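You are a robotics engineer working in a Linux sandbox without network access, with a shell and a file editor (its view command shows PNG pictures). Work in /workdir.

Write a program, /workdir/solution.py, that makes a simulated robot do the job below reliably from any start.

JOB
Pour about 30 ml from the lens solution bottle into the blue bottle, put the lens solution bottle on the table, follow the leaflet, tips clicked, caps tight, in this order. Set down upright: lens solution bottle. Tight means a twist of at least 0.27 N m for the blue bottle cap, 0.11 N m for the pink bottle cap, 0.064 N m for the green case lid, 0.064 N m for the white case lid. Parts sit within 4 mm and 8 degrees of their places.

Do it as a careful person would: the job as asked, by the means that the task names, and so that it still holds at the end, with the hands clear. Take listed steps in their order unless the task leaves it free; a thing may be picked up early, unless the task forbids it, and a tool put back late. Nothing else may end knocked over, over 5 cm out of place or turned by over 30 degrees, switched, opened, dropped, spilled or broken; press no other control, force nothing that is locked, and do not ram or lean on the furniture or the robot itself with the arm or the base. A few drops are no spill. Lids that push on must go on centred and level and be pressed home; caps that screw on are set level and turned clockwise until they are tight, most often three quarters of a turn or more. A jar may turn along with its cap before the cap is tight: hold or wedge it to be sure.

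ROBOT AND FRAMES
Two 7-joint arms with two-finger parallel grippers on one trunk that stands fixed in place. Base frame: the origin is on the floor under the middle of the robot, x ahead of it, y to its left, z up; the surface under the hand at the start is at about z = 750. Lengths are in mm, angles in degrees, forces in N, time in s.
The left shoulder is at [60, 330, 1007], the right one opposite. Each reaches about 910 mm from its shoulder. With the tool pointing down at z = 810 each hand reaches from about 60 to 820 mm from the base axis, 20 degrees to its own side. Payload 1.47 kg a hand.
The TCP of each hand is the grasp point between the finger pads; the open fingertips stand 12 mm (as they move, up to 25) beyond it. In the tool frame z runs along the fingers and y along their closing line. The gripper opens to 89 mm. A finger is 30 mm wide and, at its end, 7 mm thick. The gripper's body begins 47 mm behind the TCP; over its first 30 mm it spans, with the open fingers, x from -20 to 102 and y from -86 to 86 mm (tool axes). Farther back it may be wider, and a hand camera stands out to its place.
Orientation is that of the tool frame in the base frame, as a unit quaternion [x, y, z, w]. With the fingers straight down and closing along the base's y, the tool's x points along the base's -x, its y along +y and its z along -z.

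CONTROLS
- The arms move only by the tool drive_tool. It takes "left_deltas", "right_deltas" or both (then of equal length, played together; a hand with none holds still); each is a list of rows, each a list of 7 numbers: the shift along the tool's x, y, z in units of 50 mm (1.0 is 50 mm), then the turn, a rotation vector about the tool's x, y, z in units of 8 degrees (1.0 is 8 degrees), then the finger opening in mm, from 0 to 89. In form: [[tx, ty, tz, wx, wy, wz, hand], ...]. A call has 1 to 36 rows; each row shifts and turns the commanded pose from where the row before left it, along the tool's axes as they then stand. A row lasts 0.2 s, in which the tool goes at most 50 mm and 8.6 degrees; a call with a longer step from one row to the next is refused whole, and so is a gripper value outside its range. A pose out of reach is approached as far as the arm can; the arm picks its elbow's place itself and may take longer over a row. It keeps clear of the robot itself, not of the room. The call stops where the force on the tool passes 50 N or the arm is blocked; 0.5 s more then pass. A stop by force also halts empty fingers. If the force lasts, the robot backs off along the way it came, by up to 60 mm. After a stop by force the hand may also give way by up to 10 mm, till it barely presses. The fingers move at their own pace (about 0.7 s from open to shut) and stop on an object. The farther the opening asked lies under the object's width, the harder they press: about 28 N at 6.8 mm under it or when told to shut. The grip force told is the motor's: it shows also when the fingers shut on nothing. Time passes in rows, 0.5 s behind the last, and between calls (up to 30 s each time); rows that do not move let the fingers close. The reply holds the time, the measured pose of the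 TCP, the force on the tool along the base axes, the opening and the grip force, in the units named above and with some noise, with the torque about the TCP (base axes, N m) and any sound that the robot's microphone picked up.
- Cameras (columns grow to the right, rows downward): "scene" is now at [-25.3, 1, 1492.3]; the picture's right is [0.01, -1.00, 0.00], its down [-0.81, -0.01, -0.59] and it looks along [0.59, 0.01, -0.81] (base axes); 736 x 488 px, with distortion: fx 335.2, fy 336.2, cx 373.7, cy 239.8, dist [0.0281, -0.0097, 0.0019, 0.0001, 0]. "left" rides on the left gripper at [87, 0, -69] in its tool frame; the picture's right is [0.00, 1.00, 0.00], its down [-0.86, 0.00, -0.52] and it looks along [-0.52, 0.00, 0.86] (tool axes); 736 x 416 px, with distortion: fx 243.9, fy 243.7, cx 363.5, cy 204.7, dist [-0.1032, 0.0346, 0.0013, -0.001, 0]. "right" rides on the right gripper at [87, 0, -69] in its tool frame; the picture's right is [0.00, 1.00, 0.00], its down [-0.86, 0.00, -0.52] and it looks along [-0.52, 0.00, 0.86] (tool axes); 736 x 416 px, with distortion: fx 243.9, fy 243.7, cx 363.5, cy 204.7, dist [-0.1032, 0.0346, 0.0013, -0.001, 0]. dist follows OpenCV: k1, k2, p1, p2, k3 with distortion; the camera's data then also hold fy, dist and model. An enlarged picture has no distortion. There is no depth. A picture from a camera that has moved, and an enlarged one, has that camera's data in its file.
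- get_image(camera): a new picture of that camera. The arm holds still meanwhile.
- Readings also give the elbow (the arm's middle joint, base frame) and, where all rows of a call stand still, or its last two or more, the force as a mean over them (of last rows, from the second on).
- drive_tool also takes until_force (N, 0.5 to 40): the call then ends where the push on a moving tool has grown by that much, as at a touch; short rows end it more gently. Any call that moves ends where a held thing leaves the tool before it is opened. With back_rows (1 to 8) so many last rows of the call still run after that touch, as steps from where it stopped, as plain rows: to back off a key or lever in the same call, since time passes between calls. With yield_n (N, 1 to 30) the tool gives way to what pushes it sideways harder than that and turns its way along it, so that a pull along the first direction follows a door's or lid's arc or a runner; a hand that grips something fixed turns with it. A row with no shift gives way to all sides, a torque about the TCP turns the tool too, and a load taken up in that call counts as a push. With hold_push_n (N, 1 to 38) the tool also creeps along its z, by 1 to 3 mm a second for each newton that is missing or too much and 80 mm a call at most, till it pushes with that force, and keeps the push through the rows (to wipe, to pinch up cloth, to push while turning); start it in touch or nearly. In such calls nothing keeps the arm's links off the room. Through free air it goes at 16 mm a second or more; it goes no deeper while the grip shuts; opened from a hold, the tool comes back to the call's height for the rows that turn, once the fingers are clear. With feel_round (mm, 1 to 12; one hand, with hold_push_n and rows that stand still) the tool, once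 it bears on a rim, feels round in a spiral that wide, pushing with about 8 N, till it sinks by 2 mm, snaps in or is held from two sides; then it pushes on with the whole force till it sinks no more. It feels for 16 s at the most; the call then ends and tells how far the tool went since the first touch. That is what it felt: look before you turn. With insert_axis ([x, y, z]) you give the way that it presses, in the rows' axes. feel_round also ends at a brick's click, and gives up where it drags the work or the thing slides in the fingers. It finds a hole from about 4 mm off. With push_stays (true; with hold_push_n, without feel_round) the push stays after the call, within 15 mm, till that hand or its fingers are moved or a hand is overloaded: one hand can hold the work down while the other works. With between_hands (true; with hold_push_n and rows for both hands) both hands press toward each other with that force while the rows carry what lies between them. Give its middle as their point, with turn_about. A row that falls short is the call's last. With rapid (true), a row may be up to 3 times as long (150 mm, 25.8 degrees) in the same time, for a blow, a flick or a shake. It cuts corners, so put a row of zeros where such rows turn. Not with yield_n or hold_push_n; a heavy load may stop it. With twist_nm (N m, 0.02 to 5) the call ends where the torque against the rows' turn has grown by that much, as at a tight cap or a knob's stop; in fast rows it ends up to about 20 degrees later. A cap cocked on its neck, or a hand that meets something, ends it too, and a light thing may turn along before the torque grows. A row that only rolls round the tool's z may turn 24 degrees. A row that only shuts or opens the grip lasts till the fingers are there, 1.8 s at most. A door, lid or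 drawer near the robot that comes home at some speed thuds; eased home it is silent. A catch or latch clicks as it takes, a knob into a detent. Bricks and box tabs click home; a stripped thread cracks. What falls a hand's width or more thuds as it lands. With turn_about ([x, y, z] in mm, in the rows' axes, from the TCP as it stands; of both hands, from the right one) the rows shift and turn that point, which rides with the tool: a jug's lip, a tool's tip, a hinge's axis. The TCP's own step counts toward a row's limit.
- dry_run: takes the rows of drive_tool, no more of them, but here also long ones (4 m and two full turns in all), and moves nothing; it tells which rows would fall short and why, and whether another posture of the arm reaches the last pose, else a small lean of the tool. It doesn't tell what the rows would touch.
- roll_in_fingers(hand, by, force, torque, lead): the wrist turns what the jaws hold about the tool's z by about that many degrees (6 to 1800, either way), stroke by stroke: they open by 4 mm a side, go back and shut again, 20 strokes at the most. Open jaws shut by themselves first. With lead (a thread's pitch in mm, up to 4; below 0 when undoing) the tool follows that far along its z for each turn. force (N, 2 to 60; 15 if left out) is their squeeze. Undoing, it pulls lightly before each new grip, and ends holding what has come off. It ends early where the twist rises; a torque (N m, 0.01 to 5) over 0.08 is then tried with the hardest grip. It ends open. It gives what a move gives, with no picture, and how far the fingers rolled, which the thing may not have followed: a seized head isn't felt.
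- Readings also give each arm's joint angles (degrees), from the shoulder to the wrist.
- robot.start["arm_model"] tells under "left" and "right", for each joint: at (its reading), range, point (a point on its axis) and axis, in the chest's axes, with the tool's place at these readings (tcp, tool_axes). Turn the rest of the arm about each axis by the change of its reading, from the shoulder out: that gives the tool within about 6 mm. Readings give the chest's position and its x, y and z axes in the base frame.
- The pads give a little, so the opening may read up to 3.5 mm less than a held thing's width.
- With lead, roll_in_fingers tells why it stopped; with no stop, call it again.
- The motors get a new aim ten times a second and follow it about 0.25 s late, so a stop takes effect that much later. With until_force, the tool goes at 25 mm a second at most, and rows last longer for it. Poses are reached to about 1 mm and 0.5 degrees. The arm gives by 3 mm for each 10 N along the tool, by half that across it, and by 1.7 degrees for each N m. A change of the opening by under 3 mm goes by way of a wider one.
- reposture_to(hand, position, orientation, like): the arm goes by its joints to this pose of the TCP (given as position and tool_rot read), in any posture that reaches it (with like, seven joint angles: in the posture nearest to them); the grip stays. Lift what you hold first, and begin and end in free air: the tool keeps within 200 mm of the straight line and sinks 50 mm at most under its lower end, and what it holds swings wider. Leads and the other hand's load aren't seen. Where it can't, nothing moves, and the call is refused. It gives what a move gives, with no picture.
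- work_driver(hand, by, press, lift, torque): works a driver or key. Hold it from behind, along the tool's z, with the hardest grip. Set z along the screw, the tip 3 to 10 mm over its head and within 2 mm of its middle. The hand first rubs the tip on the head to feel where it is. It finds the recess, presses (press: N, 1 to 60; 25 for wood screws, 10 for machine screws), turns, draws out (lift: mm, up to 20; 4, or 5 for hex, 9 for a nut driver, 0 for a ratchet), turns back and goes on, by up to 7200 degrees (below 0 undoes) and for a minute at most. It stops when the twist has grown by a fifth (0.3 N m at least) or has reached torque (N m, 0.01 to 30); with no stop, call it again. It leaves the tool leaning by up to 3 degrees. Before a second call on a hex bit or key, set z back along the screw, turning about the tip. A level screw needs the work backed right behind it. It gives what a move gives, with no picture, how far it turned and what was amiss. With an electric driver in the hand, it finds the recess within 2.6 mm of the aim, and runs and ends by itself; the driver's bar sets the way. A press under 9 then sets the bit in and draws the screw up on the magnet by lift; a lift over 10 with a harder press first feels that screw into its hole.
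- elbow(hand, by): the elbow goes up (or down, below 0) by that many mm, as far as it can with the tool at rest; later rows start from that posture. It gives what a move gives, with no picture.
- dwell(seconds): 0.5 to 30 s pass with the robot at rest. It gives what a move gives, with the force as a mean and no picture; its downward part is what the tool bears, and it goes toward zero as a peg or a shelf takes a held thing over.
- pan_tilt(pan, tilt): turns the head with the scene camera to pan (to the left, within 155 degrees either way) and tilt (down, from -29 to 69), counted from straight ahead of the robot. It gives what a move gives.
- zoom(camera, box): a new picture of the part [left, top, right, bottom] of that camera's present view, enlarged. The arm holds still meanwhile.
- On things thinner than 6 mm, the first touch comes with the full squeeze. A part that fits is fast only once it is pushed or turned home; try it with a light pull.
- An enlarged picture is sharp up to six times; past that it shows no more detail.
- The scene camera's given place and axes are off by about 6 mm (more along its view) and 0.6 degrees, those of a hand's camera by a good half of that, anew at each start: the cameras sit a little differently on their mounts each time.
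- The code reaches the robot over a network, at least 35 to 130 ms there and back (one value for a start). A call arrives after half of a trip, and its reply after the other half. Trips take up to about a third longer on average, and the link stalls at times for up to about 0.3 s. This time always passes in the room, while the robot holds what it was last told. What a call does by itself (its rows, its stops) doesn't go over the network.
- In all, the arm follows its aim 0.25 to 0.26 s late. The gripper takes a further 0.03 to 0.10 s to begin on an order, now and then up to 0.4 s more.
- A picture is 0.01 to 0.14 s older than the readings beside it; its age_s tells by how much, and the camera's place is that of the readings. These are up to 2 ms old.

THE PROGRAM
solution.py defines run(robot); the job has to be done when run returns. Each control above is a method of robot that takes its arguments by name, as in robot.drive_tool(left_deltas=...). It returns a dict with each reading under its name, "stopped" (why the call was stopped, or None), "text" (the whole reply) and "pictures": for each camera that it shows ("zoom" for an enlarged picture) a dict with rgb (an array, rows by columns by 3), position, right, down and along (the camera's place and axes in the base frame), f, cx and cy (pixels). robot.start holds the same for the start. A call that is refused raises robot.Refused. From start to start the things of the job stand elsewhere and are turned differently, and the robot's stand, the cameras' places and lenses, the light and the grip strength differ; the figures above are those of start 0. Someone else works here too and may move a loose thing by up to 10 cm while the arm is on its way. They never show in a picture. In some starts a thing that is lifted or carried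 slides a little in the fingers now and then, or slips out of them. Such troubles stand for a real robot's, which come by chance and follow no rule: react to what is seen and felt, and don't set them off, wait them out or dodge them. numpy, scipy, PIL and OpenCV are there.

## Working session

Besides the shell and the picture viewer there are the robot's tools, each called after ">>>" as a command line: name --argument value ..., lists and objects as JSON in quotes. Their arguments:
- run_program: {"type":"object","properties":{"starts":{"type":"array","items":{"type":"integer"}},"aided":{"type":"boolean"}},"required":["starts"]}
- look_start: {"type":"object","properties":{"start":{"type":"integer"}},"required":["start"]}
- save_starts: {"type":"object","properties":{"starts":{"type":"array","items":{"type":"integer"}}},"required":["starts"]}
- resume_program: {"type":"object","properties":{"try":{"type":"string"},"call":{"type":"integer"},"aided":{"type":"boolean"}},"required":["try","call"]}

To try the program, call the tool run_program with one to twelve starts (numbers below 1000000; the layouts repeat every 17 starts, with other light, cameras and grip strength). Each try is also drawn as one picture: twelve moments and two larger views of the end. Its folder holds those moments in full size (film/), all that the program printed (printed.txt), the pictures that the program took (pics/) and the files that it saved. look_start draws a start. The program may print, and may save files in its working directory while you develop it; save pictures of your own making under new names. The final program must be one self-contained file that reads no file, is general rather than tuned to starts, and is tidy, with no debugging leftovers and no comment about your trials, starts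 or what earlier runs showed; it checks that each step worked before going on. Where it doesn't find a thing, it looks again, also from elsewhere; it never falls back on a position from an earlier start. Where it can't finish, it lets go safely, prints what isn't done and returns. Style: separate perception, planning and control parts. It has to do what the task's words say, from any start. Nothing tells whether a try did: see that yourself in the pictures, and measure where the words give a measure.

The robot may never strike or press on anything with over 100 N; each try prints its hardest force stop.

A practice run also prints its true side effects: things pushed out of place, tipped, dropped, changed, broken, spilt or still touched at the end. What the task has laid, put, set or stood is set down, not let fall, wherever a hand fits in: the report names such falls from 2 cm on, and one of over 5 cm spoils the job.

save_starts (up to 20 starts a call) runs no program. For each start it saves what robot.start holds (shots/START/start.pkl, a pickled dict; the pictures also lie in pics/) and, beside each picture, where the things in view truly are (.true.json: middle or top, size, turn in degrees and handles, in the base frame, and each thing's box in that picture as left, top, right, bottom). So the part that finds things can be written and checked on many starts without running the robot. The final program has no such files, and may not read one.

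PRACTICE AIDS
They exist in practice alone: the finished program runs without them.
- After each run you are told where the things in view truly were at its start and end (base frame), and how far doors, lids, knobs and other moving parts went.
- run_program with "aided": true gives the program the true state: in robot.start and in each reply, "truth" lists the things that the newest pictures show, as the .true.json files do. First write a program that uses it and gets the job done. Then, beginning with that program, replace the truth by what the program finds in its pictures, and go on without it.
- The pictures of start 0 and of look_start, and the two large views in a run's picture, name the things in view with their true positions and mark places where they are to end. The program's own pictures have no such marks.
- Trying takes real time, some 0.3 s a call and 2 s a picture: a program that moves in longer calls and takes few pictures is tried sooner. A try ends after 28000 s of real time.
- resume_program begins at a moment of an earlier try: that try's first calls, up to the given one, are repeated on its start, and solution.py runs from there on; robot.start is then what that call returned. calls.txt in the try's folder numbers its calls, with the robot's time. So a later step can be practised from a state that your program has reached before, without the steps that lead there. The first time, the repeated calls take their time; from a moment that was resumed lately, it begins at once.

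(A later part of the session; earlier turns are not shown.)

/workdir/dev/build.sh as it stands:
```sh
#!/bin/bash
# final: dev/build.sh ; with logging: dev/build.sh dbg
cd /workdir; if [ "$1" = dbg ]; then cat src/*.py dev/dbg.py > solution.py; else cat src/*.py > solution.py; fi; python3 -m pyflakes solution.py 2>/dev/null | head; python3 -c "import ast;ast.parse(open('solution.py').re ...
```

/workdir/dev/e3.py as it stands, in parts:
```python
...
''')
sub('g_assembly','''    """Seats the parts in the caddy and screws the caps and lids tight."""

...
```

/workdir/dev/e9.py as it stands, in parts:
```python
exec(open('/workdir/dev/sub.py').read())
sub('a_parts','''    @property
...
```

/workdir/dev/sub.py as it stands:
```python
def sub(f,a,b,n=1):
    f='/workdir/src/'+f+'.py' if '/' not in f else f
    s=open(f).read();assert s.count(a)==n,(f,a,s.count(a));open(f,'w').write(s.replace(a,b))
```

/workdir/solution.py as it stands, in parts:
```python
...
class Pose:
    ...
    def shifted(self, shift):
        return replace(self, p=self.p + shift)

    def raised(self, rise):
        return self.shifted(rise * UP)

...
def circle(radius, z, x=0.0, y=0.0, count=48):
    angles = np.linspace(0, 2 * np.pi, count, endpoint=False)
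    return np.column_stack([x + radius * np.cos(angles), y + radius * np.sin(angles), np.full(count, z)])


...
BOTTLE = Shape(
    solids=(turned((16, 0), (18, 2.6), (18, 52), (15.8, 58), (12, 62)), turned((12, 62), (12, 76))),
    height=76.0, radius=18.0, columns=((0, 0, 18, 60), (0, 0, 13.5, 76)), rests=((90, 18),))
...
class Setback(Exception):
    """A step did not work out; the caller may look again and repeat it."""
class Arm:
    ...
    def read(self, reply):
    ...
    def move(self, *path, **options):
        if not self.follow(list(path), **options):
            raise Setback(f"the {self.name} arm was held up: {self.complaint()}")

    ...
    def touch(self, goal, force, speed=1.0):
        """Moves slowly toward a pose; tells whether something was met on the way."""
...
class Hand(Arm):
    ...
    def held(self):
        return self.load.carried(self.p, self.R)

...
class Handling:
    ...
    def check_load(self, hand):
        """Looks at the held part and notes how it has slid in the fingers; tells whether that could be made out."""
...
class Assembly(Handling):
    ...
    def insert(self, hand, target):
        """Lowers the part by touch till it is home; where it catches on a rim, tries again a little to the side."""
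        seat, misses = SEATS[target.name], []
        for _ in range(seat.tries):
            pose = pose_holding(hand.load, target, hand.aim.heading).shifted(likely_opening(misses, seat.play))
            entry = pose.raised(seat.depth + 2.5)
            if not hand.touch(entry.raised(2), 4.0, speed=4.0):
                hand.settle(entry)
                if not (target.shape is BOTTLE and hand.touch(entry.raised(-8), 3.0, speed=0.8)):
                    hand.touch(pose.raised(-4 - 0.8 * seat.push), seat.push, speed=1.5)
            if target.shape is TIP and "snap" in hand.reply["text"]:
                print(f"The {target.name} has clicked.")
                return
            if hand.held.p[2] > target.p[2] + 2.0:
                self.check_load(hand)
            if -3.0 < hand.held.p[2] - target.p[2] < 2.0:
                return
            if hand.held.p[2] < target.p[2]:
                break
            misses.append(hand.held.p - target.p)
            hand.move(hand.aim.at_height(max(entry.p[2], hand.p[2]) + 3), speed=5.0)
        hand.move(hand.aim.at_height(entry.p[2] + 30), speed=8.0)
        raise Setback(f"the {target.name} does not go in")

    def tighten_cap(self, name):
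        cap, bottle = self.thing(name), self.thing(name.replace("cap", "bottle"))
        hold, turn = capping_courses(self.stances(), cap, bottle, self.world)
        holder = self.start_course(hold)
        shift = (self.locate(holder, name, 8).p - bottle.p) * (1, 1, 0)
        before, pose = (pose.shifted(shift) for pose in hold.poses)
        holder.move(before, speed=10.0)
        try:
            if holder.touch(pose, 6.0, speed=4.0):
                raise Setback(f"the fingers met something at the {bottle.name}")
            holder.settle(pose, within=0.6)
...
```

```bash
cd /workdir && grep -n "def slid_down" -A22 src/b_fit.py; sed -n 1,150p src/e_handling.py
```

```text
# =============================================================================
# Control: looking, taking and putting down with two hands
# =============================================================================

class Handling:
    """The two hands, what they know of the world, and the moves that all steps are made of."""

    def __init__(self, robot):
        self.robot = robot
        self.hands = {name: Hand(robot, name) for name in SIDE}
        self.world = None

    def other(self, hand):
        return next(other for other in self.hands.values() if other is not hand)

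    def stances(self):
        return {name: hand.stance for name, hand in self.hands.items()}

    def room(self, hand, *ignored):
        return Room(self.world, self.other(hand).stance, ignored)

    def thing(self, name):
        if name not in self.world.things:
            raise Setback(f"the {name} was not found")
        return self.world.things[name]

    # ----- Moving

    def start_course(self, course):
        """Takes the course's hand to its first working pose."""
        if course is None:
            raise Setback("no arm has a clear way")
        hand = self.hands[course.end.chain.name]
        hand.travel(course.path, opening=None if hand.load else course.width)
        return hand

    def go(self, hand, pose, *ignored):
        lowest = carrying_height(hand.stance, self.world) if hand.load else TRAVEL_HEIGHT
        self.start_course(best_course(hand.stance, [(0, [pose])], self.room(hand, *ignored), lowest))

    def check_way(self, hand, path, *ignored):
        if not walk(hand.stance, path, self.room(hand, *ignored), 0.5):
            raise Setback(f"there is no room for the {hand.name} hand")

    def park(self, hand):
        """Takes an empty hand out of the way; where no straight path will do, it rises and goes by its joints."""
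        if flat_distance(hand.p, PARKED[hand.name].p) > 20:
            course = best_course(hand.stance, [(0, [PARKED[hand.name]])], self.room(hand))
            if course:
                hand.move(*course.path)
            else:
                hand.follow([hand.stance.within_reach(hand.aim.at_height(max(hand.p[2], 1100.0)))], speed=20.0)
        hand.untwist()
        if hand.opening != OPEN:
            hand.grip(OPEN)

    def park_empty_hands(self):
        for hand in sorted(self.hands.values(), key=lambda hand: -hand.p[2]):
            if not hand.load:
                self.park(hand)

    # ----- Looking

    def survey(self, attempt):
        """Looks over the whole table and finds the parts that are neither held nor seated."""
        views = []
        for hand in self.hands.values():
            own = [hand.glance().without([hand.held])] if hand.load else []
            for pose in () if hand.load else survey_poses(hand.name, attempt):
                course = best_course(hand.stance, [(0, [pose])], self.room(hand), pose.p[2])
                if course:
                    own.append(self.start_course(course).glance())
            for view in own:
                view.hide_spheres(*self.other(hand).stance.spheres())
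            if not self.world:
                hand.camera.board_colour = board_colour(own)
            if not hand.load:
                self.park(hand)
            views += own
        world = self.world or find_workplace(views)
        if world.board.match < 0.2:
            raise Setback("the work board was not found")
        held = [hand.load.name for hand in self.hands.values() if hand.load]
        find_parts([name for name in PARTS if name not in (*held, *world.seated)], views, world)
        if not self.world:
            world.clutter = find_clutter(world)
        self.world = world

    def calibrate_camera(self, hand):
        caddy, views = self.thing("caddy"), []
        for options in calibration_options(hand.name, caddy):
            course = best_course(hand.stance, options, self.room(hand))
            if course:
                views.append(unobstructed(self.start_course(course).look(caddy.top, 95), caddy, self.world.others()))
        self.park(hand)
        camera = copy.copy(hand.camera)
        caddy = calibrate(hand.camera, views, caddy) if len(views) > 2 else replace(caddy, match=0.0)
        if caddy.match < 0.5 or min(refine(caddy, [view], reach=1.0).match for view in views) < 0.4:
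            hand.camera.shift, hand.camera.twist = camera.shift, camera.twist
            self.world.doubt("caddy")
            raise Setback("the views of the caddy do not agree")
        self.world.update(caddy)

    def view_of_part(self, hand, thing, reach):
        view = hand.look(thing.middle, max(1.2 * thing.shape.radius, 0.55 * thing.shape.height) + reach + 5)
        view.hide_spheres(*self.other(hand).stance.spheres())
        held = [hand.held for hand in self.hands.values() if hand.load]
        return unobstructed(view, thing, self.world.others(thing.name, *(part.name for part in thing.cargo)) + held)

    def accept(self, found):
        if found.match < (0.35 if found.cargo or found.shape in (BOTTLE, LENS_BOTTLE) else 0.55):
            self.world.doubt(found.name)
            raise Setback(f"the {found.name} is not where it was")
        return self.world.update(found)

    def locate(self, hand, name, reach):
        """Takes a close look at a part where it was last seen."""
        thing = self.thing(name)
        if not hand.load:
            thing = replace(thing, cargo=self.world.model(name).cargo)
        view = self.view_of_part(hand, thing, reach)
        if thing.shape is CASE and hand.load and hand.load.shape is LID:
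            return self.accept(locate_by_cup(thing, hand.load.paint, view, reach))
        if thing.shape.rests and name not in self.world.seated and reach > 4:
            return self.accept(locate_loose(thing, [view], reach, self.world))
        return self.accept(locate(thing, [view], reach))

    def examine(self, name):
        """Finds how a fallen part rests. That takes several views: in one, it can pass for its mirror image."""
        thing, views = self.thing(name), []
        for side in (0, 110, 250):
            hand = self.start_course(viewing_course(self.stances(), thing, self.world, range(side - 30, side + 31, 15)))
            views.append(self.view_of_part(hand, thing, 15))
            self.park(hand)
        return self.accept(max(fits_by_rest(thing, views, 15, self.world), key=lambda fit: fit.match))

    def inspect(self, name):
        """Sends a hand to take a close look at a part."""
        hand = self.start_course(viewing_course(self.stances(), self.thing(name), self.world))
        found = self.locate(hand, name, 12 if name == "caddy" else 6)
        self.park(hand)
        return found

    def view_of_load(self, hand):
        held = hand.held
        return hand.look(held.middle - 4 * UP, max(held.shape.radius, 0.5 * held.shape.height) + 16)

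    def check_load(self, hand):
```

```bash
cd /workdir && sed -n 190,250p src/e_handling.py; cat dev/seatcheck.py; cat dev/mm.py; ls runs | tail -20
```

```text
            self.close_on(hand, thing)
        except Setback:
            hand.move(before, speed=10.0)
            raise
        load = thing.seen_from(hand.p, hand.R)
        hand.load, hand.load_width = load.moved(-load.at(grip_for(thing).height * UP) * (0, 1, 0)), hand.width
        del self.world.things[name]
        if thing.shape is not LENS_BOTTLE:
            view = self.view_of_load(hand)
            hand.load_look = as_first_held(hand.held, view).seen_from(hand.p, hand.R)
        hand.move(pose.raised(30), speed=8.0)
        return hand

    def close_on(self, hand, thing):
        opening = hand.opening
        if abs(hand.grip(0.0) - grip_for(thing).held) > 3.0:
            hand.grip(opening)
            raise Setback(f"the fingers did not close on the {thing.name}")

    def let_go(self, hand, thing):
        """Opens the fingers and draws them clear of the part, which now stands as given."""
        width = release_width(hand.stance)
        hand.load = None
        self.world.update(thing)
        hand.grip(width)
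        hand.move(hand.stance.within_reach(before_grasp(thing, hand.aim)), speed=10.0)

    def put_down(self, hand, targets):
        """Stands the held part on the first of some free places that the hand can reach."""
        self.check_load(hand)
        for target in targets:
            course = put_course(hand.stance, target, 0.0, self.room(hand))
            if course:
                break
        else:
            raise Setback(f"there is no place for the {hand.load.name}")
        self.start_course(course)
        if not hand.touch(course.poses[-1].raised(-25), 3.0, speed=3.0):
            hand.move(course.poses[0], speed=8.0)
            raise Setback(f"the {target.name} did not meet the table")
        highest = target.p[2] + 5 + 5 * min(self.world.attempt, 2)
        if hand.held.lowest > highest and self.check_load(hand) and hand.held.lowest > highest:
            hand.move(course.poses[0], speed=8.0)
            raise Setback(f"something is in the way under the {target.name}")
        reach = 8 + min(hand.held.lean, 14)
        self.let_go(hand, replace(target, p=at_height(hand.held.middle, target.p[2]), match=1.0))
        self.locate(hand, target.name, reach)

    def move_part(self, name, targets, tilts=ANY_GRIP):
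        course, target = transfer(self.stances(), self.thing(name), targets, 0.0, self.world, tilts)
        hand = self.take(course, name)
        self.put_down(hand, [target, *targets])
        self.park(hand)

    def stand_up(self, name):
        """Stands a fallen part on its foot; what the hand cannot turn in one go takes another round."""
        for _ in range(4):
            if not (self.thing(name).fallen and self.examine(name).fallen):
                return
            self.move_part(name, resting_places(self.thing(name), self.world))
        raise Setback(f"the {name} does not stay upright")
import sys,numpy as np
# start caddy(x y yaw) blue(x y) pink(x y) case(x y yaw) green(x y) white(x y)
for line in sys.stdin:
    v=[float(a) for a in line.split()]
    if not v: continue
    s,cx,cy,cyaw,bx,by,px,py,kx,ky,kyaw,gx,gy,wx,wy=v
    a=np.radians(cyaw);R=np.array([[np.cos(a),-np.sin(a)],[np.sin(a),np.cos(a)]]);c=np.array([cx,cy])
    e=[np.linalg.norm(c+R@np.array(l)-p) for l,p in (((-38,22),(bx,by)),((38,22),(px,py)),((0,-27),(kx,ky)),((-19,-27),(gx,gy)),((19,-27),(wx,wy)))]
    print(int(s),'off seat (blue,pink,case,green,white) mm:',np.round(e,1),'case turn',kyaw-cyaw)
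# mm.py cols run:first-last | run:-n ... -> pics/t.png (the program's own pictures)
import sys,glob,os,numpy as np,cv2
from PIL import Image
cols=int(sys.argv[1]);tiles=[];W=1400//cols;H=W*3//4
for a in sys.argv[2:]:
    r,sel=a.split(':');r=r.replace('_','_start')
    fs=sorted(glob.glob(f'/workdir/runs/{r}/pics/*.png'),key=lambda f:int(os.path.basename(f).split('_')[0]))
    n=lambda f:int(os.path.basename(f).split('_')[0])
    if sel.startswith('-'): fs=fs[int(sel):]
    else:
        lo,hi=map(int,sel.split('-'));fs=[f for f in fs if lo<=n(f)<=hi]
    for f in fs:
        im=Image.open(f).convert('RGB');im.thumbnail((W,H));t=np.zeros((H,W,3),np.uint8);t[:im.height,:im.width]=np.array(im)
        cv2.putText(t,f'{r[9:]}:{n(f)}',(2,14),0,0.5,(255,255,0),1);tiles.append(t)
while len(tiles)%cols: tiles.append(tiles[0]*0)
Image.fromarray(np.vstack([np.hstack(tiles[i:i+cols]) for i in range(0,len(tiles),cols)])).save('/workdir/pics/t.png')
049_start129
049_start130
049_start131
049_start132
049_start133
049_start146
050_start120045
050_start2001
050_start234567
050_start31417
050_start345678
050_start456789
050_start50260
050_start567890
050_start678901
050_start77777
050_start789012
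050_start890123
051_start49
051_start678901
```

```bash
cd /workdir && grep -n "slid_down" src/*.py; grep -n "def slid_down" -B2 -A24 src/*.py | cut -d- -f3- | head -60; grep -n "def as_first_held" -A22 src/*.py | cut -d- -f3-
```

```text
src/b_survey.py:299:def slid_down(held, view):
src/e_handling.py:159:        seen = slid_down(before.carried(hand.p, hand.R), view).seen_from(hand.p, hand.R)


src/b_survey.py:299:def slid_down(held, view):
    """A held part fitted to a view by letting it slide straight down between the pads; the case may also swivel."""
    if held.pattern is not None:
        slides = np.arange(-8.0, 10.0, 0.25)
        scores = top_patterns(held, view, slides) @ held.pattern
        return replace(held.moved(-slides[scores.argmax()] * UP), match=scores.max())
    swivels, axes = ([0], []) if held.shape.round else (range(-15, 16, 3), [UP])
    guesses = [held.moved(-slide * UP, swivel * UP) for slide in range(-3, 18) for swivel in swivels]
    return refine(search(guesses, [view], 0.0, 1.0), [view], freedoms([UP], axes))


def track_glass(held, view, R):
    """The held lens bottle fitted to the thin lines of its outline; it may slide and swing between the pads."""
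    for step, reach, swings, slides in ((1.0, 14.0, range(-15, 16, 3), (0, 18, 36)), (0.35, 1.5, range(-2, 3), (0,))):
        shifts, found = square_grid(reach, step) @ R.T[[0, 2, 1]], []
        for swing, slide in itertools.product(swings, slides):
            guess = held.moved(0, swing * R[:, 1])
            guess = guess.moved(held.top - guess.top - slide * UP)
            points, normals = silhouette([guess.at(solid) for solid in held.shape.solids], view.eye, 2.0)
            clear = (points - guess.p) @ guess.R[:, 2] > 60
            rim, rim_normals = points_along(guess.at(circle(11, held.shape.height)), view.eye, 1.0)
            scores = view.alignment(np.vstack([points[clear], rim]) + shifts[:, None],
                                    np.vstack([normals[clear], rim_normals])).mean(axis=1)
            found.append(replace(guess.moved(shifts[scores.argmax()]), match=scores.max()))
        held = max(found, key=lambda guess: guess.match)
src/b_survey.py:291:def as_first_held(held, view):
    """How a part that has just been gripped appears to sit; later views of it are compared with this."""
    held = refine(held, [view], freedoms(np.eye(3), np.eye(3)[:2], 0.5, 1.0))
    if held.paint == "white" and not held.fallen:
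        return replace(held, match=1.0, pattern=top_patterns(held, view, np.zeros(1))[0])
    return held


def slid_down(held, view):
    """A held part fitted to a view by letting it slide straight down between the pads; the case may also swivel."""
    if held.pattern is not None:
        slides = np.arange(-8.0, 10.0, 0.25)
        scores = top_patterns(held, view, slides) @ held.pattern
        return replace(held.moved(-slides[scores.argmax()] * UP), match=scores.max())
    swivels, axes = ([0], []) if held.shape.round else (range(-15, 16, 3), [UP])
    guesses = [held.moved(-slide * UP, swivel * UP) for slide in range(-3, 18) for swivel in swivels]
    return refine(search(guesses, [view], 0.0, 1.0), [view], freedoms([UP], axes))


def track_glass(held, view, R):
    """The held lens bottle fitted to the thin lines of its outline; it may slide and swing between the pads."""
    for step, reach, swings, slides in ((1.0, 14.0, range(-15, 16, 3), (0, 18, 36)), (0.35, 1.5, range(-2, 3), (0,))):
        shifts, found = square_grid(reach, step) @ R.T[[0, 2, 1]], []
```

```bash
cd /workdir && python3 - <<'E'
exec(open('/workdir/dev/sub.py').read())
sub('g_assembly','''                if not (target.shape is BOTTLE and hand.touch(entry.raised(-8), 3.0, speed=0.8)):
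                    hand.touch''','''                if target.shape is not BOTTLE or self.ease_in(hand, entry.raised(-9)):
                    hand.touch''')
sub('g_assembly','''            if hand.held.p[2] > target.p[2] + 2.0:
                self.check_load(hand)
''','''            if abs(hand.held.p[2] - target.p[2]) > 2.0:
                self.check_load(hand)
''')
sub('g_assembly','''        raise Setback(f"the {target.name} does not go in")
''','''        raise Setback(f"the {target.name} does not go in")

    def ease_in(self, hand, goal):
        """Takes a bottle past the rim of its well, stirring it gently where it catches; tells whether it got there."""
        for radius in (1.2, 1.7, 2.2):
            if not hand.touch(goal, 3.0, speed=0.8):
                return True
            pushed = hand.aim.raised(-1.2)
            ring = [pushed.shifted(offset) for offset in circle(radius, 0, count=8)]
            hand.move(pushed, *ring, ring[0], pushed, ease=False)
        return not hand.touch(goal, 3.0, speed=0.8)
''')
E
bash dev/build.sh; md5sum solution.py; cp solution.py dev/clean_052.py; sed -n '/def insert/,/def tighten_cap/p' solution.py
```

```text
efc929d3931f551254b7429d5735153d  solution.py
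    def insert(self, hand, target):
        """Lowers the part by touch till it is home; where it catches on a rim, tries again a little to the side."""
        seat, misses = SEATS[target.name], []
        for _ in range(seat.tries):
            pose = pose_holding(hand.load, target, hand.aim.heading).shifted(likely_opening(misses, seat.play))
            entry = pose.raised(seat.depth + 2.5)
            if not hand.touch(entry.raised(2), 4.0, speed=4.0):
                hand.settle(entry)
                if target.shape is not BOTTLE or self.ease_in(hand, entry.raised(-9)):
                    hand.touch(pose.raised(-4 - 0.8 * seat.push), seat.push, speed=1.5)
            if target.shape is TIP and "snap" in hand.reply["text"]:
                print(f"The {target.name} has clicked.")
                return
            if abs(hand.held.p[2] - target.p[2]) > 2.0:
                self.check_load(hand)
            if -3.0 < hand.held.p[2] - target.p[2] < 2.0:
                return
            if hand.held.p[2] < target.p[2]:
                break
            misses.append(hand.held.p - target.p)
            hand.move(hand.aim.at_height(max(entry.p[2], hand.p[2]) + 3), speed=5.0)
        hand.move(hand.aim.at_height(entry.p[2] + 30), speed=8.0)
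        raise Setback(f"the {target.name} does not go in")

    def ease_in(self, hand, goal):
        """Takes a bottle past the rim of its well, stirring it gently where it catches; tells whether it got there."""
        for radius in (1.2, 1.7, 2.2):
            if not hand.touch(goal, 3.0, speed=0.8):
                return True
            pushed = hand.aim.raised(-1.2)
            ring = [pushed.shifted(offset) for offset in circle(radius, 0, count=8)]
            hand.move(pushed, *ring, ring[0], pushed, ease=False)
        return not hand.touch(goal, 3.0, speed=0.8)

    def tighten_cap(self, name):
```

>>> run_program --starts '[200,201,202,203,204,205,206,207,208,209,210,211]'

```text
start 200: the program ran to its end; ended at 1663 s after 1234 calls; force stops 0; side effects: none; picture: runs/052_start200/film.png
truly, at the start (base frame, mm): lens solution bottle middle [409.0, 348.0, 828.0], turned -49.0 degrees; blue bottle middle [576.0, -11.0, 796.0], turned -14.0 degrees; table top [665.0, 30.0, 750.0], turned -90.0 degrees; travel caddy middle [360.0, -129.0, 772.0], turned -177.0 degrees; pink bottle middle [438.0, 4.0, 796.0], turned 12.0 degrees; twin case middle [523.0, -207.0, 767.0], turned -169.0 degrees; blue dropper tip middle [291.0, 199.0, 770.0], turned -151.0 degrees; blue bottle cap middle [420.0, 218.0, 775.0], turned 163.0 degrees; pink dropper tip middle [383.0, -288.0, 770.0], turned 25.0 degrees; pink bottle cap middle [461.0, -349.0, 775.0], turned 9.0 degrees; green case lid middle [324.0, -2.0, 764.0], turned 42.0 degrees; white case lid middle [523.0, 48.0, 764.0], turned 86.0 degrees; cream work board middle [426.0, -97.0, 754.0], turned -90.0 degrees
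truly, at the end (base frame, mm): lens solution bottle middle [653.0, 320.0, 828.0], turned -139.0 degrees; blue bottle middle [398.0, -151.0, 800.0], turned -17.0 degrees; table top [665.0, 30.0, 750.0], turned -90.0 degrees; travel caddy middle [360.0, -129.0, 772.0], turned -180.0 degrees; pink bottle middle [323.0, -151.0, 800.0], turned 18.0 degrees; twin case middle [361.0, -102.0, 788.0], turned 179.0 degrees; blue dropper tip middle [398.0, -151.0, 843.0], turned -153.0 degrees; blue bottle cap middle [398.0, -151.0, 842.0], turned 79.0 degrees; pink bottle cap middle [323.0, -151.0, 842.0], turned -85.0 degrees; green case lid middle [380.0, -102.0, 794.0], turned 108.0 degrees; white case lid middle [342.0, -101.0, 794.0], turned -167.0 degrees
truly, parts that move: lens solution bottle flip lid turns from 0 (shut) to 150 (open) degrees: -0 at the start, -0 to -0 on the way, -0 at the end
The blue bottle holds 28 ml by its level and 29 ml by weight.
The blue tip has clicked.
The pink tip has clicked.
The blue cap is tight at 0.47 N m, after 445 degrees.
The pink cap is tight at 0.50 N m, after 452 degrees.
The green lid is tight at 0.25 N m, after 282 degrees.
The white lid is tight at 0.29 N m, after 274 degrees.
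The job is done.

start 201: the program ran to its end; ended at 1775 s after 1269 calls; force stops 0; side effects: none; picture: runs/052_start201/film.png
truly, at the start (base frame, mm): lens solution bottle middle [398.0, 319.0, 828.0], turned 125.0 degrees; blue bottle middle [263.0, 9.0, 796.0], turned -84.0 degrees; table top [665.0, -20.0, 750.0], turned -90.0 degrees; travel caddy middle [353.0, -125.0, 772.0], turned -91.0 degrees; pink bottle middle [253.0, -177.0, 796.0], turned 16.0 degrees; twin case middle [519.0, -135.0, 767.0], turned -173.0 degrees; blue dropper tip middle [504.0, 59.0, 770.0], turned -109.0 degrees; blue bottle cap middle [536.0, 6.0, 775.0], turned 44.0 degrees; pink dropper tip middle [318.0, -241.0, 770.0], turned -58.0 degrees; pink bottle cap middle [295.0, -317.0, 775.0], turned 96.0 degrees; green case lid middle [505.0, -306.0, 764.0], turned 18.0 degrees; white case lid middle [446.0, -122.0, 764.0], turned -31.0 degrees; cream work board middle [408.0, -126.0, 754.0], turned -91.0 degrees
truly, at the end (base frame, mm): lens solution bottle middle [656.0, 288.0, 828.0], turned 26.0 degrees; blue bottle middle [376.0, -86.0, 800.0], turned -46.0 degrees; table top [665.0, -20.0, 750.0], turned -90.0 degrees; travel caddy middle [353.0, -123.0, 772.0], turned -91.0 degrees; pink bottle middle [374.0, -162.0, 800.0], turned -24.0 degrees; twin case middle [326.0, -123.0, 788.0], turned -93.0 degrees; blue bottle cap middle [376.0, -86.0, 842.0], turned -39.0 degrees; pink bottle cap middle [374.0, -162.0, 842.0], turned 6.0 degrees; green case lid middle [327.0, -104.0, 794.0], turned 180.0 degrees; white case lid middle [325.0, -142.0, 794.0], turned -11.0 degrees
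truly, parts that move: lens solution bottle flip lid turns from 0 (shut) to 150 (open) degrees: -0 at the start, -0 to -0 on the way, -0 at the end
The blue bottle holds 28 ml by its level and 25 ml by weight.
The blue tip has clicked.
The pink tip has clicked.
The blue cap is tight at 0.47 N m, after 446 degrees.
The pink cap is tight at 0.77 N m, after 453 degrees.
The green lid is tight at 0.25 N m, after 289 degrees.
Could not tighten the white lid at attempt 1: the fingers met something at the white lid
The white lid is tight at 0.21 N m, after 275 degrees.
The job is done.

start 202: the program ran to its end; ended at 1692 s after 1259 calls; force stops 0; side effects: none; picture: runs/052_start202/film.png
truly, at the start (base frame, mm): lens solution bottle middle [442.0, 316.0, 828.0], turned 160.0 degrees; blue bottle middle [332.0, -196.0, 796.0], turned -91.0 degrees; table top [715.0, -20.0, 750.0], turned -90.0 degrees; travel caddy middle [380.0, -67.0, 772.0], turned -16.0 degrees; pink bottle middle [571.0, -245.0, 796.0], turned -146.0 degrees; twin case middle [595.0, 25.0, 767.0], turned -105.0 degrees; blue dropper tip middle [335.0, 44.0, 770.0], turned -15.0 degrees; blue bottle cap middle [585.0, -143.0, 775.0], turned -162.0 degrees; pink dropper tip middle [524.0, -85.0, 770.0], turned -176.0 degrees; pink bottle cap middle [318.0, -287.0, 775.0], turned 54.0 degrees; green case lid middle [319.0, 136.0, 764.0], turned -21.0 degrees; white case lid middle [425.0, -229.0, 764.0], turned -39.0 degrees; cream work board middle [477.0, -93.0, 754.0], turned -92.0 degrees
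truly, at the end (base frame, mm): lens solution bottle middle [717.0, 304.0, 828.0], turned 95.0 degrees; blue bottle middle [350.0, -34.0, 800.0], turned -81.0 degrees; table top [715.0, -20.0, 750.0], turned -90.0 degrees; travel caddy middle [381.0, -66.0, 772.0], turned -16.0 degrees; pink bottle middle [424.0, -55.0, 800.0], turned -159.0 degrees; twin case middle [374.0, -92.0, 788.0], turned -18.0 degrees; blue dropper tip middle [350.0, -34.0, 843.0], turned -15.0 degrees; blue bottle cap middle [350.0, -34.0, 842.0], turned 120.0 degrees; pink dropper tip middle [424.0, -55.0, 843.0], turned -165.0 degrees; pink bottle cap middle [424.0, -55.0, 842.0], turned -10.0 degrees; green case lid middle [356.0, -86.0, 794.0], turned 5.0 degrees; white case lid middle [392.0, -98.0, 794.0], turned 49.0 degrees
truly, parts that move: lens solution bottle flip lid turns from 0 (shut) to 150 (open) degrees: -0 at the start, -0 to -0 on the way, -0 at the end
The blue bottle holds 30 ml by its level and 32 ml by weight.
The blue tip has clicked.
Could not seat the pink tip at attempt 1: the pink tip is not where it was
The pink tip has clicked.
The blue cap is tight at 0.44 N m, after 444 degrees.
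The pink cap is tight at 0.18 N m, after 452 degrees.
The green lid is tight at 0.15 N m, after 275 degrees.
The white lid is tight at 0.24 N m, after 278 degrees.
The job is done.

start 203: the program ran to its end; ended at 1735 s after 1290 calls; force stops 0; side effects: none; picture: runs/052_start203/film.png
truly, at the start (base frame, mm): lens solution bottle middle [449.0, 402.0, 828.0], turned -180.0 degrees; blue bottle middle [318.0, 138.0, 796.0], turned -150.0 degrees; table top [665.0, 80.0, 750.0], turned -90.0 degrees; travel caddy middle [283.0, -45.0, 772.0], turned -88.0 degrees; pink bottle middle [459.0, 85.0, 796.0], turned 36.0 degrees; twin case middle [548.0, -172.0, 767.0], turned -2.0 degrees; blue dropper tip middle [496.0, 216.0, 770.0], turned -146.0 degrees; blue bottle cap middle [529.0, -61.0, 775.0], turned -11.0 degrees; pink dropper tip middle [354.0, -332.0, 770.0], turned 100.0 degrees; pink bottle cap middle [536.0, 53.0, 775.0], turned 132.0 degrees; green case lid middle [444.0, 167.0, 764.0], turned 70.0 degrees; white case lid middle [377.0, 128.0, 764.0], turned 27.0 degrees; cream work board middle [419.0, -40.0, 754.0], turned -93.0 degrees
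truly, at the end (base frame, mm): lens solution bottle middle [669.0, 351.0, 828.0], turned 108.0 degrees; blue bottle middle [306.0, -6.0, 800.0], turned -123.0 degrees; table top [665.0, 80.0, 750.0], turned -90.0 degrees; travel caddy middle [284.0, -45.0, 772.0], turned -90.0 degrees; pink bottle middle [306.0, -82.0, 800.0], turned -45.0 degrees; twin case middle [257.0, -45.0, 788.0], turned -92.0 degrees; blue bottle cap middle [306.0, -6.0, 842.0], turned -124.0 degrees; pink bottle cap middle [306.0, -82.0, 842.0], turned 40.0 degrees; green case lid middle [258.0, -26.0, 794.0], turned -134.0 degrees; white case lid middle [256.0, -64.0, 794.0], turned 45.0 degrees
truly, parts that move: lens solution bottle flip lid turns from 0 (shut) to 150 (open) degrees: -0 at the start, -0 to -0 on the way, -0 at the end
The blue bottle holds 28 ml by its level and 29 ml by weight.
The blue tip has clicked.
The pink tip has clicked.
The blue cap is tight at 0.47 N m, after 480 degrees.
The pink cap is tight at 0.20 N m, after 452 degrees.
The green lid is tight at 0.18 N m, after 290 degrees.
The white lid is tight at 0.23 N m, after 279 degrees.
The job is done.

start 204: the program ran to its end; ended at 1802 s after 1309 calls; force stops 0; side effects: none; picture: runs/052_start204/film.png
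truly, at the start (base frame, mm): lens solution bottle middle [443.0, 334.0, 828.0], turned -104.0 degrees; blue bottle middle [518.0, 91.0, 796.0], turned 172.0 degrees; table top [665.0, -20.0, 750.0], turned -90.0 degrees; travel caddy middle [528.0, -57.0, 772.0], turned 166.0 degrees; pink bottle middle [376.0, -293.0, 796.0], turned -144.0 degrees; twin case middle [556.0, -181.0, 767.0], turned -163.0 degrees; blue dropper tip middle [268.0, 41.0, 770.0], turned -136.0 degrees; blue bottle cap middle [377.0, 160.0, 775.0], turned -54.0 degrees; pink dropper tip middle [509.0, -278.0, 770.0], turned -179.0 degrees; pink bottle cap middle [450.0, -203.0, 775.0], turned 153.0 degrees; green case lid middle [278.0, -46.0, 764.0], turned 96.0 degrees; white case lid middle [418.0, -409.0, 764.0], turned 57.0 degrees; cream work board middle [416.0, -144.0, 754.0], turned -90.0 degrees
truly, at the end (base frame, mm): lens solution bottle middle [670.0, 304.0, 828.0], turned -159.0 degrees; blue bottle middle [550.0, -84.0, 800.0], turned 142.0 degrees; table top [665.0, -20.0, 750.0], turned -90.0 degrees; travel caddy middle [524.0, -48.0, 772.0], turned 155.0 degrees; pink bottle middle [480.0, -52.0, 800.0], turned -162.0 degrees; twin case middle [535.0, -24.0, 788.0], turned 154.0 degrees; blue bottle cap middle [550.0, -84.0, 842.0], turned -144.0 degrees; pink dropper tip middle [480.0, -52.0, 843.0], turned 173.0 degrees; pink bottle cap middle [480.0, -52.0, 842.0], turned 70.0 degrees; green case lid middle [552.0, -32.0, 794.0], turned 134.0 degrees; white case lid middle [518.0, -15.0, 794.0], turned 145.0 degrees
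truly, parts that move: lens solution bottle flip lid turns from 0 (shut) to 150 (open) degrees: -0 at the start, -0 to -0 on the way, -0 at the end
The blue bottle holds 29 ml by its level and 30 ml by weight.
The blue tip has clicked.
The pink tip has clicked.
Could not seat the pink cap at attempt 1: the pink cap is not where it was
The blue cap is tight at 0.43 N m, after 444 degrees.
The pink cap is tight at 0.50 N m, after 452 degrees.
The green lid is tight at 0.20 N m, after 288 degrees.
The white lid is tight at 0.28 N m, after 276 degrees.
The job is done.

start 205: the program ran to its end; ended at 1624 s after 1137 calls; force stops 0; side effects: none; picture: runs/052_start205/film.png
truly, at the start (base frame, mm): lens solution bottle middle [431.0, 258.0, 828.0], turned -125.0 degrees; blue bottle middle [397.0, -56.0, 796.0], turned 9.0 degrees; table top [665.0, -70.0, 750.0], turned -90.0 degrees; travel caddy middle [382.0, -191.0, 772.0], turned 47.0 degrees; pink bottle middle [318.0, 31.0, 796.0], turned -110.0 degrees; twin case middle [557.0, -108.0, 767.0], turned -14.0 degrees; blue dropper tip middle [285.0, 139.0, 770.0], turned -135.0 degrees; blue bottle cap middle [480.0, 2.0, 775.0], turned 116.0 degrees; pink dropper tip middle [443.0, -312.0, 770.0], turned 122.0 degrees; pink bottle cap middle [264.0, -352.0, 775.0], turned 121.0 degrees; green case lid middle [556.0, -19.0, 764.0], turned -82.0 degrees; white case lid middle [527.0, -242.0, 764.0], turned -49.0 degrees; cream work board middle [416.0, -172.0, 754.0], turned -93.0 degrees
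truly, at the end (base frame, mm): lens solution bottle middle [670.0, 225.0, 828.0], turned 175.0 degrees; blue bottle middle [343.0, -202.0, 800.0], turned -135.0 degrees; table top [665.0, -70.0, 750.0], turned -90.0 degrees; travel caddy middle [386.0, -191.0, 772.0], turned 44.0 degrees; pink bottle middle [397.0, -148.0, 800.0], turned -63.0 degrees; twin case middle [404.0, -210.0, 788.0], turned 42.0 degrees; blue bottle cap middle [343.0, -202.0, 842.0], turned 28.0 degrees; pink dropper tip middle [397.0, -148.0, 843.0], turned 119.0 degrees; pink bottle cap middle [397.0, -148.0, 842.0], turned 107.0 degrees; green case lid middle [390.0, -223.0, 794.0], turned 34.0 degrees; white case lid middle [418.0, -197.0, 794.0], turned 97.0 degrees
truly, parts that move: lens solution bottle flip lid turns from 0 (shut) to 150 (open) degrees: -0 at the start, -0 to -0 on the way, -0 at the end
The blue bottle holds 30 ml by its level and 26 ml by weight.
The blue tip has clicked.
The pink tip has clicked.
Could not seat the pink cap at attempt 1: there is no room for the left hand
The blue cap is tight at 0.43 N m, after 447 degrees.
The pink cap is tight at 0.33 N m, after 452 degrees.
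The green lid is tight at 0.18 N m, after 274 degrees.
The white lid is tight at 0.30 N m, after 282 degrees.
The job is done.

start 206: the program ran to its end; ended at 1584 s after 1041 calls; force stops 0; side effects: none; picture: runs/052_start206/film.png
truly, at the start (base frame, mm): lens solution bottle middle [447.0, 423.0, 828.0], turned 104.0 degrees; blue bottle middle [367.0, 107.0, 796.0], turned -66.0 degrees; table top [665.0, 80.0, 750.0], turned -90.0 degrees; travel caddy middle [383.0, -11.0, 772.0], turned 97.0 degrees; pink bottle middle [443.0, -317.0, 796.0], turned -21.0 degrees; twin case middle [526.0, -16.0, 767.0], turned -19.0 degrees; blue dropper tip middle [522.0, -73.0, 770.0], turned -28.0 degrees; blue bottle cap middle [520.0, 150.0, 775.0], turned -36.0 degrees; pink dropper tip middle [296.0, -254.0, 770.0], turned 76.0 degrees; pink bottle cap middle [368.0, -167.0, 775.0], turned 93.0 degrees; green case lid middle [342.0, 243.0, 764.0], turned 123.0 degrees; white case lid middle [545.0, 46.0, 764.0], turned 35.0 degrees; cream work board middle [411.0, -23.0, 754.0], turned -92.0 degrees
truly, at the end (base frame, mm): lens solution bottle middle [655.0, 383.0, 828.0], turned 54.0 degrees; blue bottle middle [368.0, -52.0, 800.0], turned -38.0 degrees; table top [665.0, 80.0, 750.0], turned -90.0 degrees; travel caddy middle [386.0, -11.0, 772.0], turned 95.0 degrees; pink bottle middle [360.0, 24.0, 800.0], turned -77.0 degrees; twin case middle [413.0, -9.0, 788.0], turned 94.0 degrees; blue dropper tip middle [368.0, -52.0, 843.0], turned -40.0 degrees; blue bottle cap middle [368.0, -52.0, 842.0], turned -146.0 degrees; pink dropper tip middle [360.0, 24.0, 843.0], turned 58.0 degrees; pink bottle cap middle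 [360.0, 24.0, 842.0], turned -14.0 degrees; green case lid middle [414.0, -28.0, 794.0], turned 179.0 degrees; white case lid middle [411.0, 10.0, 794.0], turned 53.0 degrees
truly, parts that move: lens solution bottle flip lid turns from 0 (shut) to 150 (open) degrees: -0 at the start, -0 to -0 on the way, -0 at the end
Could not pour 30 ml into the blue bottle at attempt 1: there is no room for the left hand
The blue bottle holds 30 ml by its level and 34 ml by weight.
The blue tip has clicked.
The pink tip has clicked.
The blue cap is tight at 0.45 N m, after 480 degrees.
The pink cap is tight at 0.41 N m, after 480 degrees.
The green lid is tight at 0.23 N m, after 280 degrees.
The white lid is tight at 0.29 N m, after 274 degrees.
The job is done.

start 207: the program ran to its end; ended at 1603 s after 1074 calls; force stops 0; side effects: none; picture: runs/052_start207/film.png
truly, at the start (base frame, mm): lens solution bottle middle [408.0, 343.0, 828.0], turned 0.0 degrees; blue bottle middle [417.0, -125.0, 796.0], turned 6.0 degrees; table top [665.0, 30.0, 750.0], turned -90.0 degrees; travel caddy middle [549.0, -150.0, 772.0], turned 91.0 degrees; pink bottle middle [300.0, -69.0, 796.0], turned -24.0 degrees; twin case middle [524.0, 197.0, 767.0], turned -84.0 degrees; blue dropper tip middle [423.0, 246.0, 770.0], turned 93.0 degrees; blue bottle cap middle [461.0, 191.0, 775.0], turned -9.0 degrees; pink dropper tip middle [443.0, 0.0, 770.0], turned 146.0 degrees; pink bottle cap middle [373.0, -250.0, 775.0], turned -6.0 degrees; green case lid middle [577.0, -29.0, 764.0], turned -121.0 degrees; white case lid middle [499.0, 71.0, 764.0], turned -110.0 degrees; cream work board middle [433.0, -68.0, 754.0], turned -91.0 degrees
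truly, at the end (base frame, mm): lens solution bottle middle [685.0, 353.0, 828.0], turned -70.0 degrees; blue bottle middle [527.0, -188.0, 800.0], turned 56.0 degrees; table top [665.0, 30.0, 750.0], turned -90.0 degrees; travel caddy middle [549.0, -150.0, 772.0], turned 90.0 degrees; pink bottle middle [526.0, -111.0, 800.0], turned -56.0 degrees; twin case middle [576.0, -149.0, 788.0], turned 89.0 degrees; blue dropper tip middle [527.0, -188.0, 843.0], turned 121.0 degrees; blue bottle cap middle [527.0, -188.0, 842.0], turned -90.0 degrees; pink dropper tip middle [526.0, -111.0, 843.0], turned 143.0 degrees; pink bottle cap middle [526.0, -111.0, 842.0], turned -99.0 degrees; green case lid middle [575.0, -168.0, 794.0], turned -14.0 degrees; white case lid middle [576.0, -130.0, 794.0], turned -87.0 degrees
truly, parts that move: lens solution bottle flip lid turns from 0 (shut) to 150 (open) degrees: -0 at the start, -0 to -0 on the way, -0 at the end
The blue bottle holds 29 ml by its level and 26 ml by weight.
The blue tip has clicked.
The pink tip has clicked.
The blue cap is tight at 0.43 N m, after 443 degrees.
The pink cap is tight at 0.46 N m, after 452 degrees.
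The green lid is tight at 0.18 N m, after 272 degrees.
The white lid is tight at 0.24 N m, after 285 degrees.
The job is done.

start 208: the program ran to its end; ended at 1539 s after 1110 calls; force stops 0; side effects: none; picture: runs/052_start208/film.png
truly, at the start (base frame, mm): lens solution bottle middle [367.0, 255.0, 828.0], turned -132.0 degrees; blue bottle middle [365.0, -92.0, 796.0], turned 149.0 degrees; table top [665.0, -70.0, 750.0], turned -90.0 degrees; travel caddy middle [543.0, -29.0, 772.0], turned -93.0 degrees; pink bottle middle [416.0, -226.0, 796.0], turned 55.0 degrees; twin case middle [504.0, -285.0, 767.0], turned 67.0 degrees; blue dropper tip middle [554.0, -148.0, 770.0], turned 29.0 degrees; blue bottle cap middle [435.0, 130.0, 775.0], turned 63.0 degrees; pink dropper tip middle [457.0, -357.0, 770.0], turned 7.0 degrees; pink bottle cap middle [291.0, -157.0, 775.0], turned 47.0 degrees; green case lid middle [392.0, -148.0, 764.0], turned 180.0 degrees; white case lid middle [257.0, -61.0, 764.0], turned 68.0 degrees; cream work board middle [418.0, -164.0, 754.0], turned -91.0 degrees
truly, at the end (base frame, mm): lens solution bottle middle [655.0, 241.0, 828.0], turned 149.0 degrees; blue bottle middle [566.0, 8.0, 800.0], turned -171.0 degrees; table top [665.0, -70.0, 750.0], turned -90.0 degrees; travel caddy middle [542.0, -29.0, 772.0], turned -93.0 degrees; pink bottle middle [562.0, -69.0, 800.0], turned -37.0 degrees; twin case middle [516.0, -28.0, 788.0], turned -95.0 degrees; blue bottle cap middle [566.0, 8.0, 842.0], turned -24.0 degrees; pink dropper tip middle [562.0, -69.0, 843.0], turned 6.0 degrees; pink bottle cap middle [562.0, -69.0, 842.0], turned -44.0 degrees; green case lid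 middle [517.0, -9.0, 794.0], turned -22.0 degrees; white case lid middle [514.0, -47.0, 794.0], turned 87.0 degrees
truly, parts that move: lens solution bottle flip lid turns from 0 (shut) to 150 (open) degrees: -0 at the start, -0 to -0 on the way, -0 at the end
The blue bottle holds 30 ml by its level and 28 ml by weight.
The blue tip has clicked.
The pink tip has clicked.
The blue cap is tight at 0.49 N m, after 450 degrees.
The pink cap is tight at 0.19 N m, after 452 degrees.
The green lid is tight at 0.14 N m, after 282 degrees.
The white lid is tight at 0.22 N m, after 274 degrees.
The job is done.

start 209: the program ran to its end; ended at 1697 s after 1208 calls; force stops 0; side effects: none; picture: runs/052_start209/film.png
truly, at the start (base frame, mm): lens solution bottle middle [488.0, 308.0, 828.0], turned 126.0 degrees; blue bottle middle [366.0, -18.0, 796.0], turned -46.0 degrees; table top [715.0, -20.0, 750.0], turned -90.0 degrees; travel caddy middle [459.0, -80.0, 772.0], turned 85.0 degrees; pink bottle middle [618.0, -169.0, 796.0], turned -74.0 degrees; twin case middle [571.0, 181.0, 767.0], turned 160.0 degrees; blue dropper tip middle [463.0, 62.0, 770.0], turned 66.0 degrees; blue bottle cap middle [535.0, 89.0, 775.0], turned -92.0 degrees; pink dropper tip middle [352.0, -370.0, 770.0], turned -31.0 degrees; pink bottle cap middle [562.0, -224.0, 775.0], turned 99.0 degrees; green case lid middle [474.0, 165.0, 764.0], turned 175.0 degrees; white case lid middle [431.0, -270.0, 764.0], turned 90.0 degrees; cream work board middle [476.0, -89.0, 754.0], turned -93.0 degrees
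truly, at the end (base frame, mm): lens solution bottle middle [735.0, 305.0, 828.0], turned 76.0 degrees; blue bottle middle [436.0, -113.0, 800.0], turned -8.0 degrees; table top [715.0, -20.0, 750.0], turned -90.0 degrees; travel caddy middle [463.0, -79.0, 772.0], turned 82.0 degrees; pink bottle middle [446.0, -38.0, 800.0], turned -125.0 degrees; twin case middle [490.0, -83.0, 788.0], turned 81.0 degrees; blue bottle cap middle [436.0, -113.0, 842.0], turned -178.0 degrees; pink bottle cap middle [446.0, -38.0, 842.0], turned 8.0 degrees; green case lid middle [487.0, -102.0, 794.0], turned 119.0 degrees; white case lid middle [493.0, -65.0, 794.0], turned 96.0 degrees
truly, parts that move: lens solution bottle flip lid turns from 0 (shut) to 150 (open) degrees: -0 at the start, -0 to -0 on the way, -0 at the end
The blue bottle holds 31 ml by its level and 41 ml by weight.
The blue tip has clicked.
The pink tip has clicked.
The blue cap is tight at 0.47 N m, after 445 degrees.
The pink cap is tight at 0.30 N m, after 452 degrees.
Could not seat the green lid at attempt 1: the green lid is not where it was
The green lid is tight at 0.17 N m, after 277 degrees.
The white lid is tight at 0.21 N m, after 282 degrees.
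Not done: keep to about 30 ml in the blue bottle, which holds 41 ml

start 210: the program ran to its end; ended at 1654 s after 1118 calls; force stops 0; side effects: none; picture: runs/052_start210/film.png
truly, at the start (base frame, mm): lens solution bottle middle [385.0, 372.0, 828.0], turned -132.0 degrees; blue bottle middle [511.0, 87.0, 796.0], turned 46.0 degrees; table top [665.0, 80.0, 750.0], turned -90.0 degrees; travel caddy middle [317.0, -65.0, 772.0], turned -118.0 degrees; pink bottle middle [496.0, -308.0, 796.0], turned -132.0 degrees; twin case middle [479.0, 17.0, 767.0], turned 34.0 degrees; blue dropper tip middle [285.0, 215.0, 770.0], turned 165.0 degrees; blue bottle cap middle [515.0, 146.0, 775.0], turned 18.0 degrees; pink dropper tip middle [505.0, -194.0, 770.0], turned 8.0 degrees; pink bottle cap middle [332.0, -276.0, 775.0], turned 1.0 degrees; green case lid middle [332.0, 249.0, 764.0], turned -67.0 degrees; white case lid middle [424.0, -104.0, 764.0], turned -80.0 degrees; cream work board middle [415.0, -55.0, 754.0], turned -89.0 degrees
truly, at the end (base frame, mm): lens solution bottle middle [636.0, 366.0, 828.0], turned 169.0 degrees; blue bottle middle [353.0, -39.0, 800.0], turned 56.0 degrees; table top [665.0, 80.0, 750.0], turned -90.0 degrees; travel caddy middle [316.0, -63.0, 772.0], turned -117.0 degrees; pink bottle middle [317.0, -107.0, 800.0], turned -63.0 degrees; twin case middle [291.0, -51.0, 788.0], turned -118.0 degrees; blue dropper tip middle [353.0, -39.0, 843.0], turned 165.0 degrees; blue bottle cap middle [353.0, -39.0, 842.0], turned -71.0 degrees; pink dropper tip middle [317.0, -107.0, 843.0], turned 8.0 degrees; pink bottle cap middle [317.0, -107.0, 842.0], turned -59.0 degrees;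 green case lid middle [300.0, -35.0, 794.0], turned -89.0 degrees; white case lid middle [282.0, -68.0, 794.0], turned -92.0 degrees
truly, parts that move: lens solution bottle flip lid turns from 0 (shut) to 150 (open) degrees: -0 at the start, -0 to -0 on the way, -0 at the end
The blue bottle holds 29 ml by its level and 33 ml by weight.
The blue tip has clicked.
The pink tip has clicked.
Could not seat the blue cap at attempt 1: the blue cap is not where it was
The blue cap is tight at 0.44 N m, after 443 degrees.
The pink cap is tight at 0.46 N m, after 452 degrees.
The green lid is tight at 0.22 N m, after 282 degrees.
The white lid is tight at 0.17 N m, after 276 degrees.
The job is done.

start 211: the program ran to its end; ended at 1722 s after 1156 calls; force stops 0; side effects: none; picture: runs/052_start211/film.png
truly, at the start (base frame, mm): lens solution bottle middle [445.0, 311.0, 828.0], turned 167.0 degrees; blue bottle middle [441.0, 19.0, 796.0], turned -61.0 degrees; table top [665.0, -20.0, 750.0], turned -90.0 degrees; travel caddy middle [368.0, -164.0, 772.0], turned 23.0 degrees; pink bottle middle [260.0, -314.0, 796.0], turned 169.0 degrees; twin case middle [554.0, -127.0, 767.0], turned -86.0 degrees; blue dropper tip middle [268.0, 18.0, 770.0], turned -103.0 degrees; blue bottle cap middle [337.0, 81.0, 775.0], turned 173.0 degrees; pink dropper tip middle [363.0, -399.0, 770.0], turned -178.0 degrees; pink bottle cap middle [395.0, -322.0, 775.0], turned 34.0 degrees; green case lid middle [339.0, -294.0, 764.0], turned 74.0 degrees; white case lid middle [531.0, -269.0, 764.0], turned 177.0 degrees; cream work board middle [412.0, -171.0, 754.0], turned -88.0 degrees
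truly, at the end (base frame, mm): lens solution bottle middle [607.0, 273.0, 828.0], turned 117.0 degrees; blue bottle middle [325.0, -158.0, 800.0], turned -42.0 degrees; table top [665.0, -20.0, 750.0], turned -90.0 degrees; travel caddy middle [369.0, -165.0, 772.0], turned 21.0 degrees; pink bottle middle [397.0, -131.0, 800.0], turned -127.0 degrees; twin case middle [378.0, -191.0, 788.0], turned 19.0 degrees; blue dropper tip middle [325.0, -158.0, 843.0], turned -68.0 degrees; blue bottle cap middle [325.0, -158.0, 842.0], turned 90.0 degrees; pink dropper tip middle [397.0, -131.0, 843.0], turned -134.0 degrees; pink bottle cap middle [397.0, -131.0, 842.0], turned -60.0 degrees; green case lid middle [360.0, -197.0, 794.0], turned -29.0 degrees; white case lid middle [396.0, -184.0, 794.0], turned -46.0 degrees
truly, parts that move: lens solution bottle flip lid turns from 0 (shut) to 150 (open) degrees: -0 at the start, -0 to -0 on the way, -0 at the end
The blue bottle holds 28 ml by its level and 25 ml by weight.
Could not seat the blue tip at attempt 1: the blue tip is not where it was
The blue tip has clicked.
The pink tip has clicked.
The blue cap is tight at 0.44 N m, after 442 degrees.
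The pink cap is tight at 0.32 N m, after 452 degrees.
The green lid is tight at 0.29 N m, after 274 degrees.
The white lid is tight at 0.30 N m, after 280 degrees.
The job is done.
```

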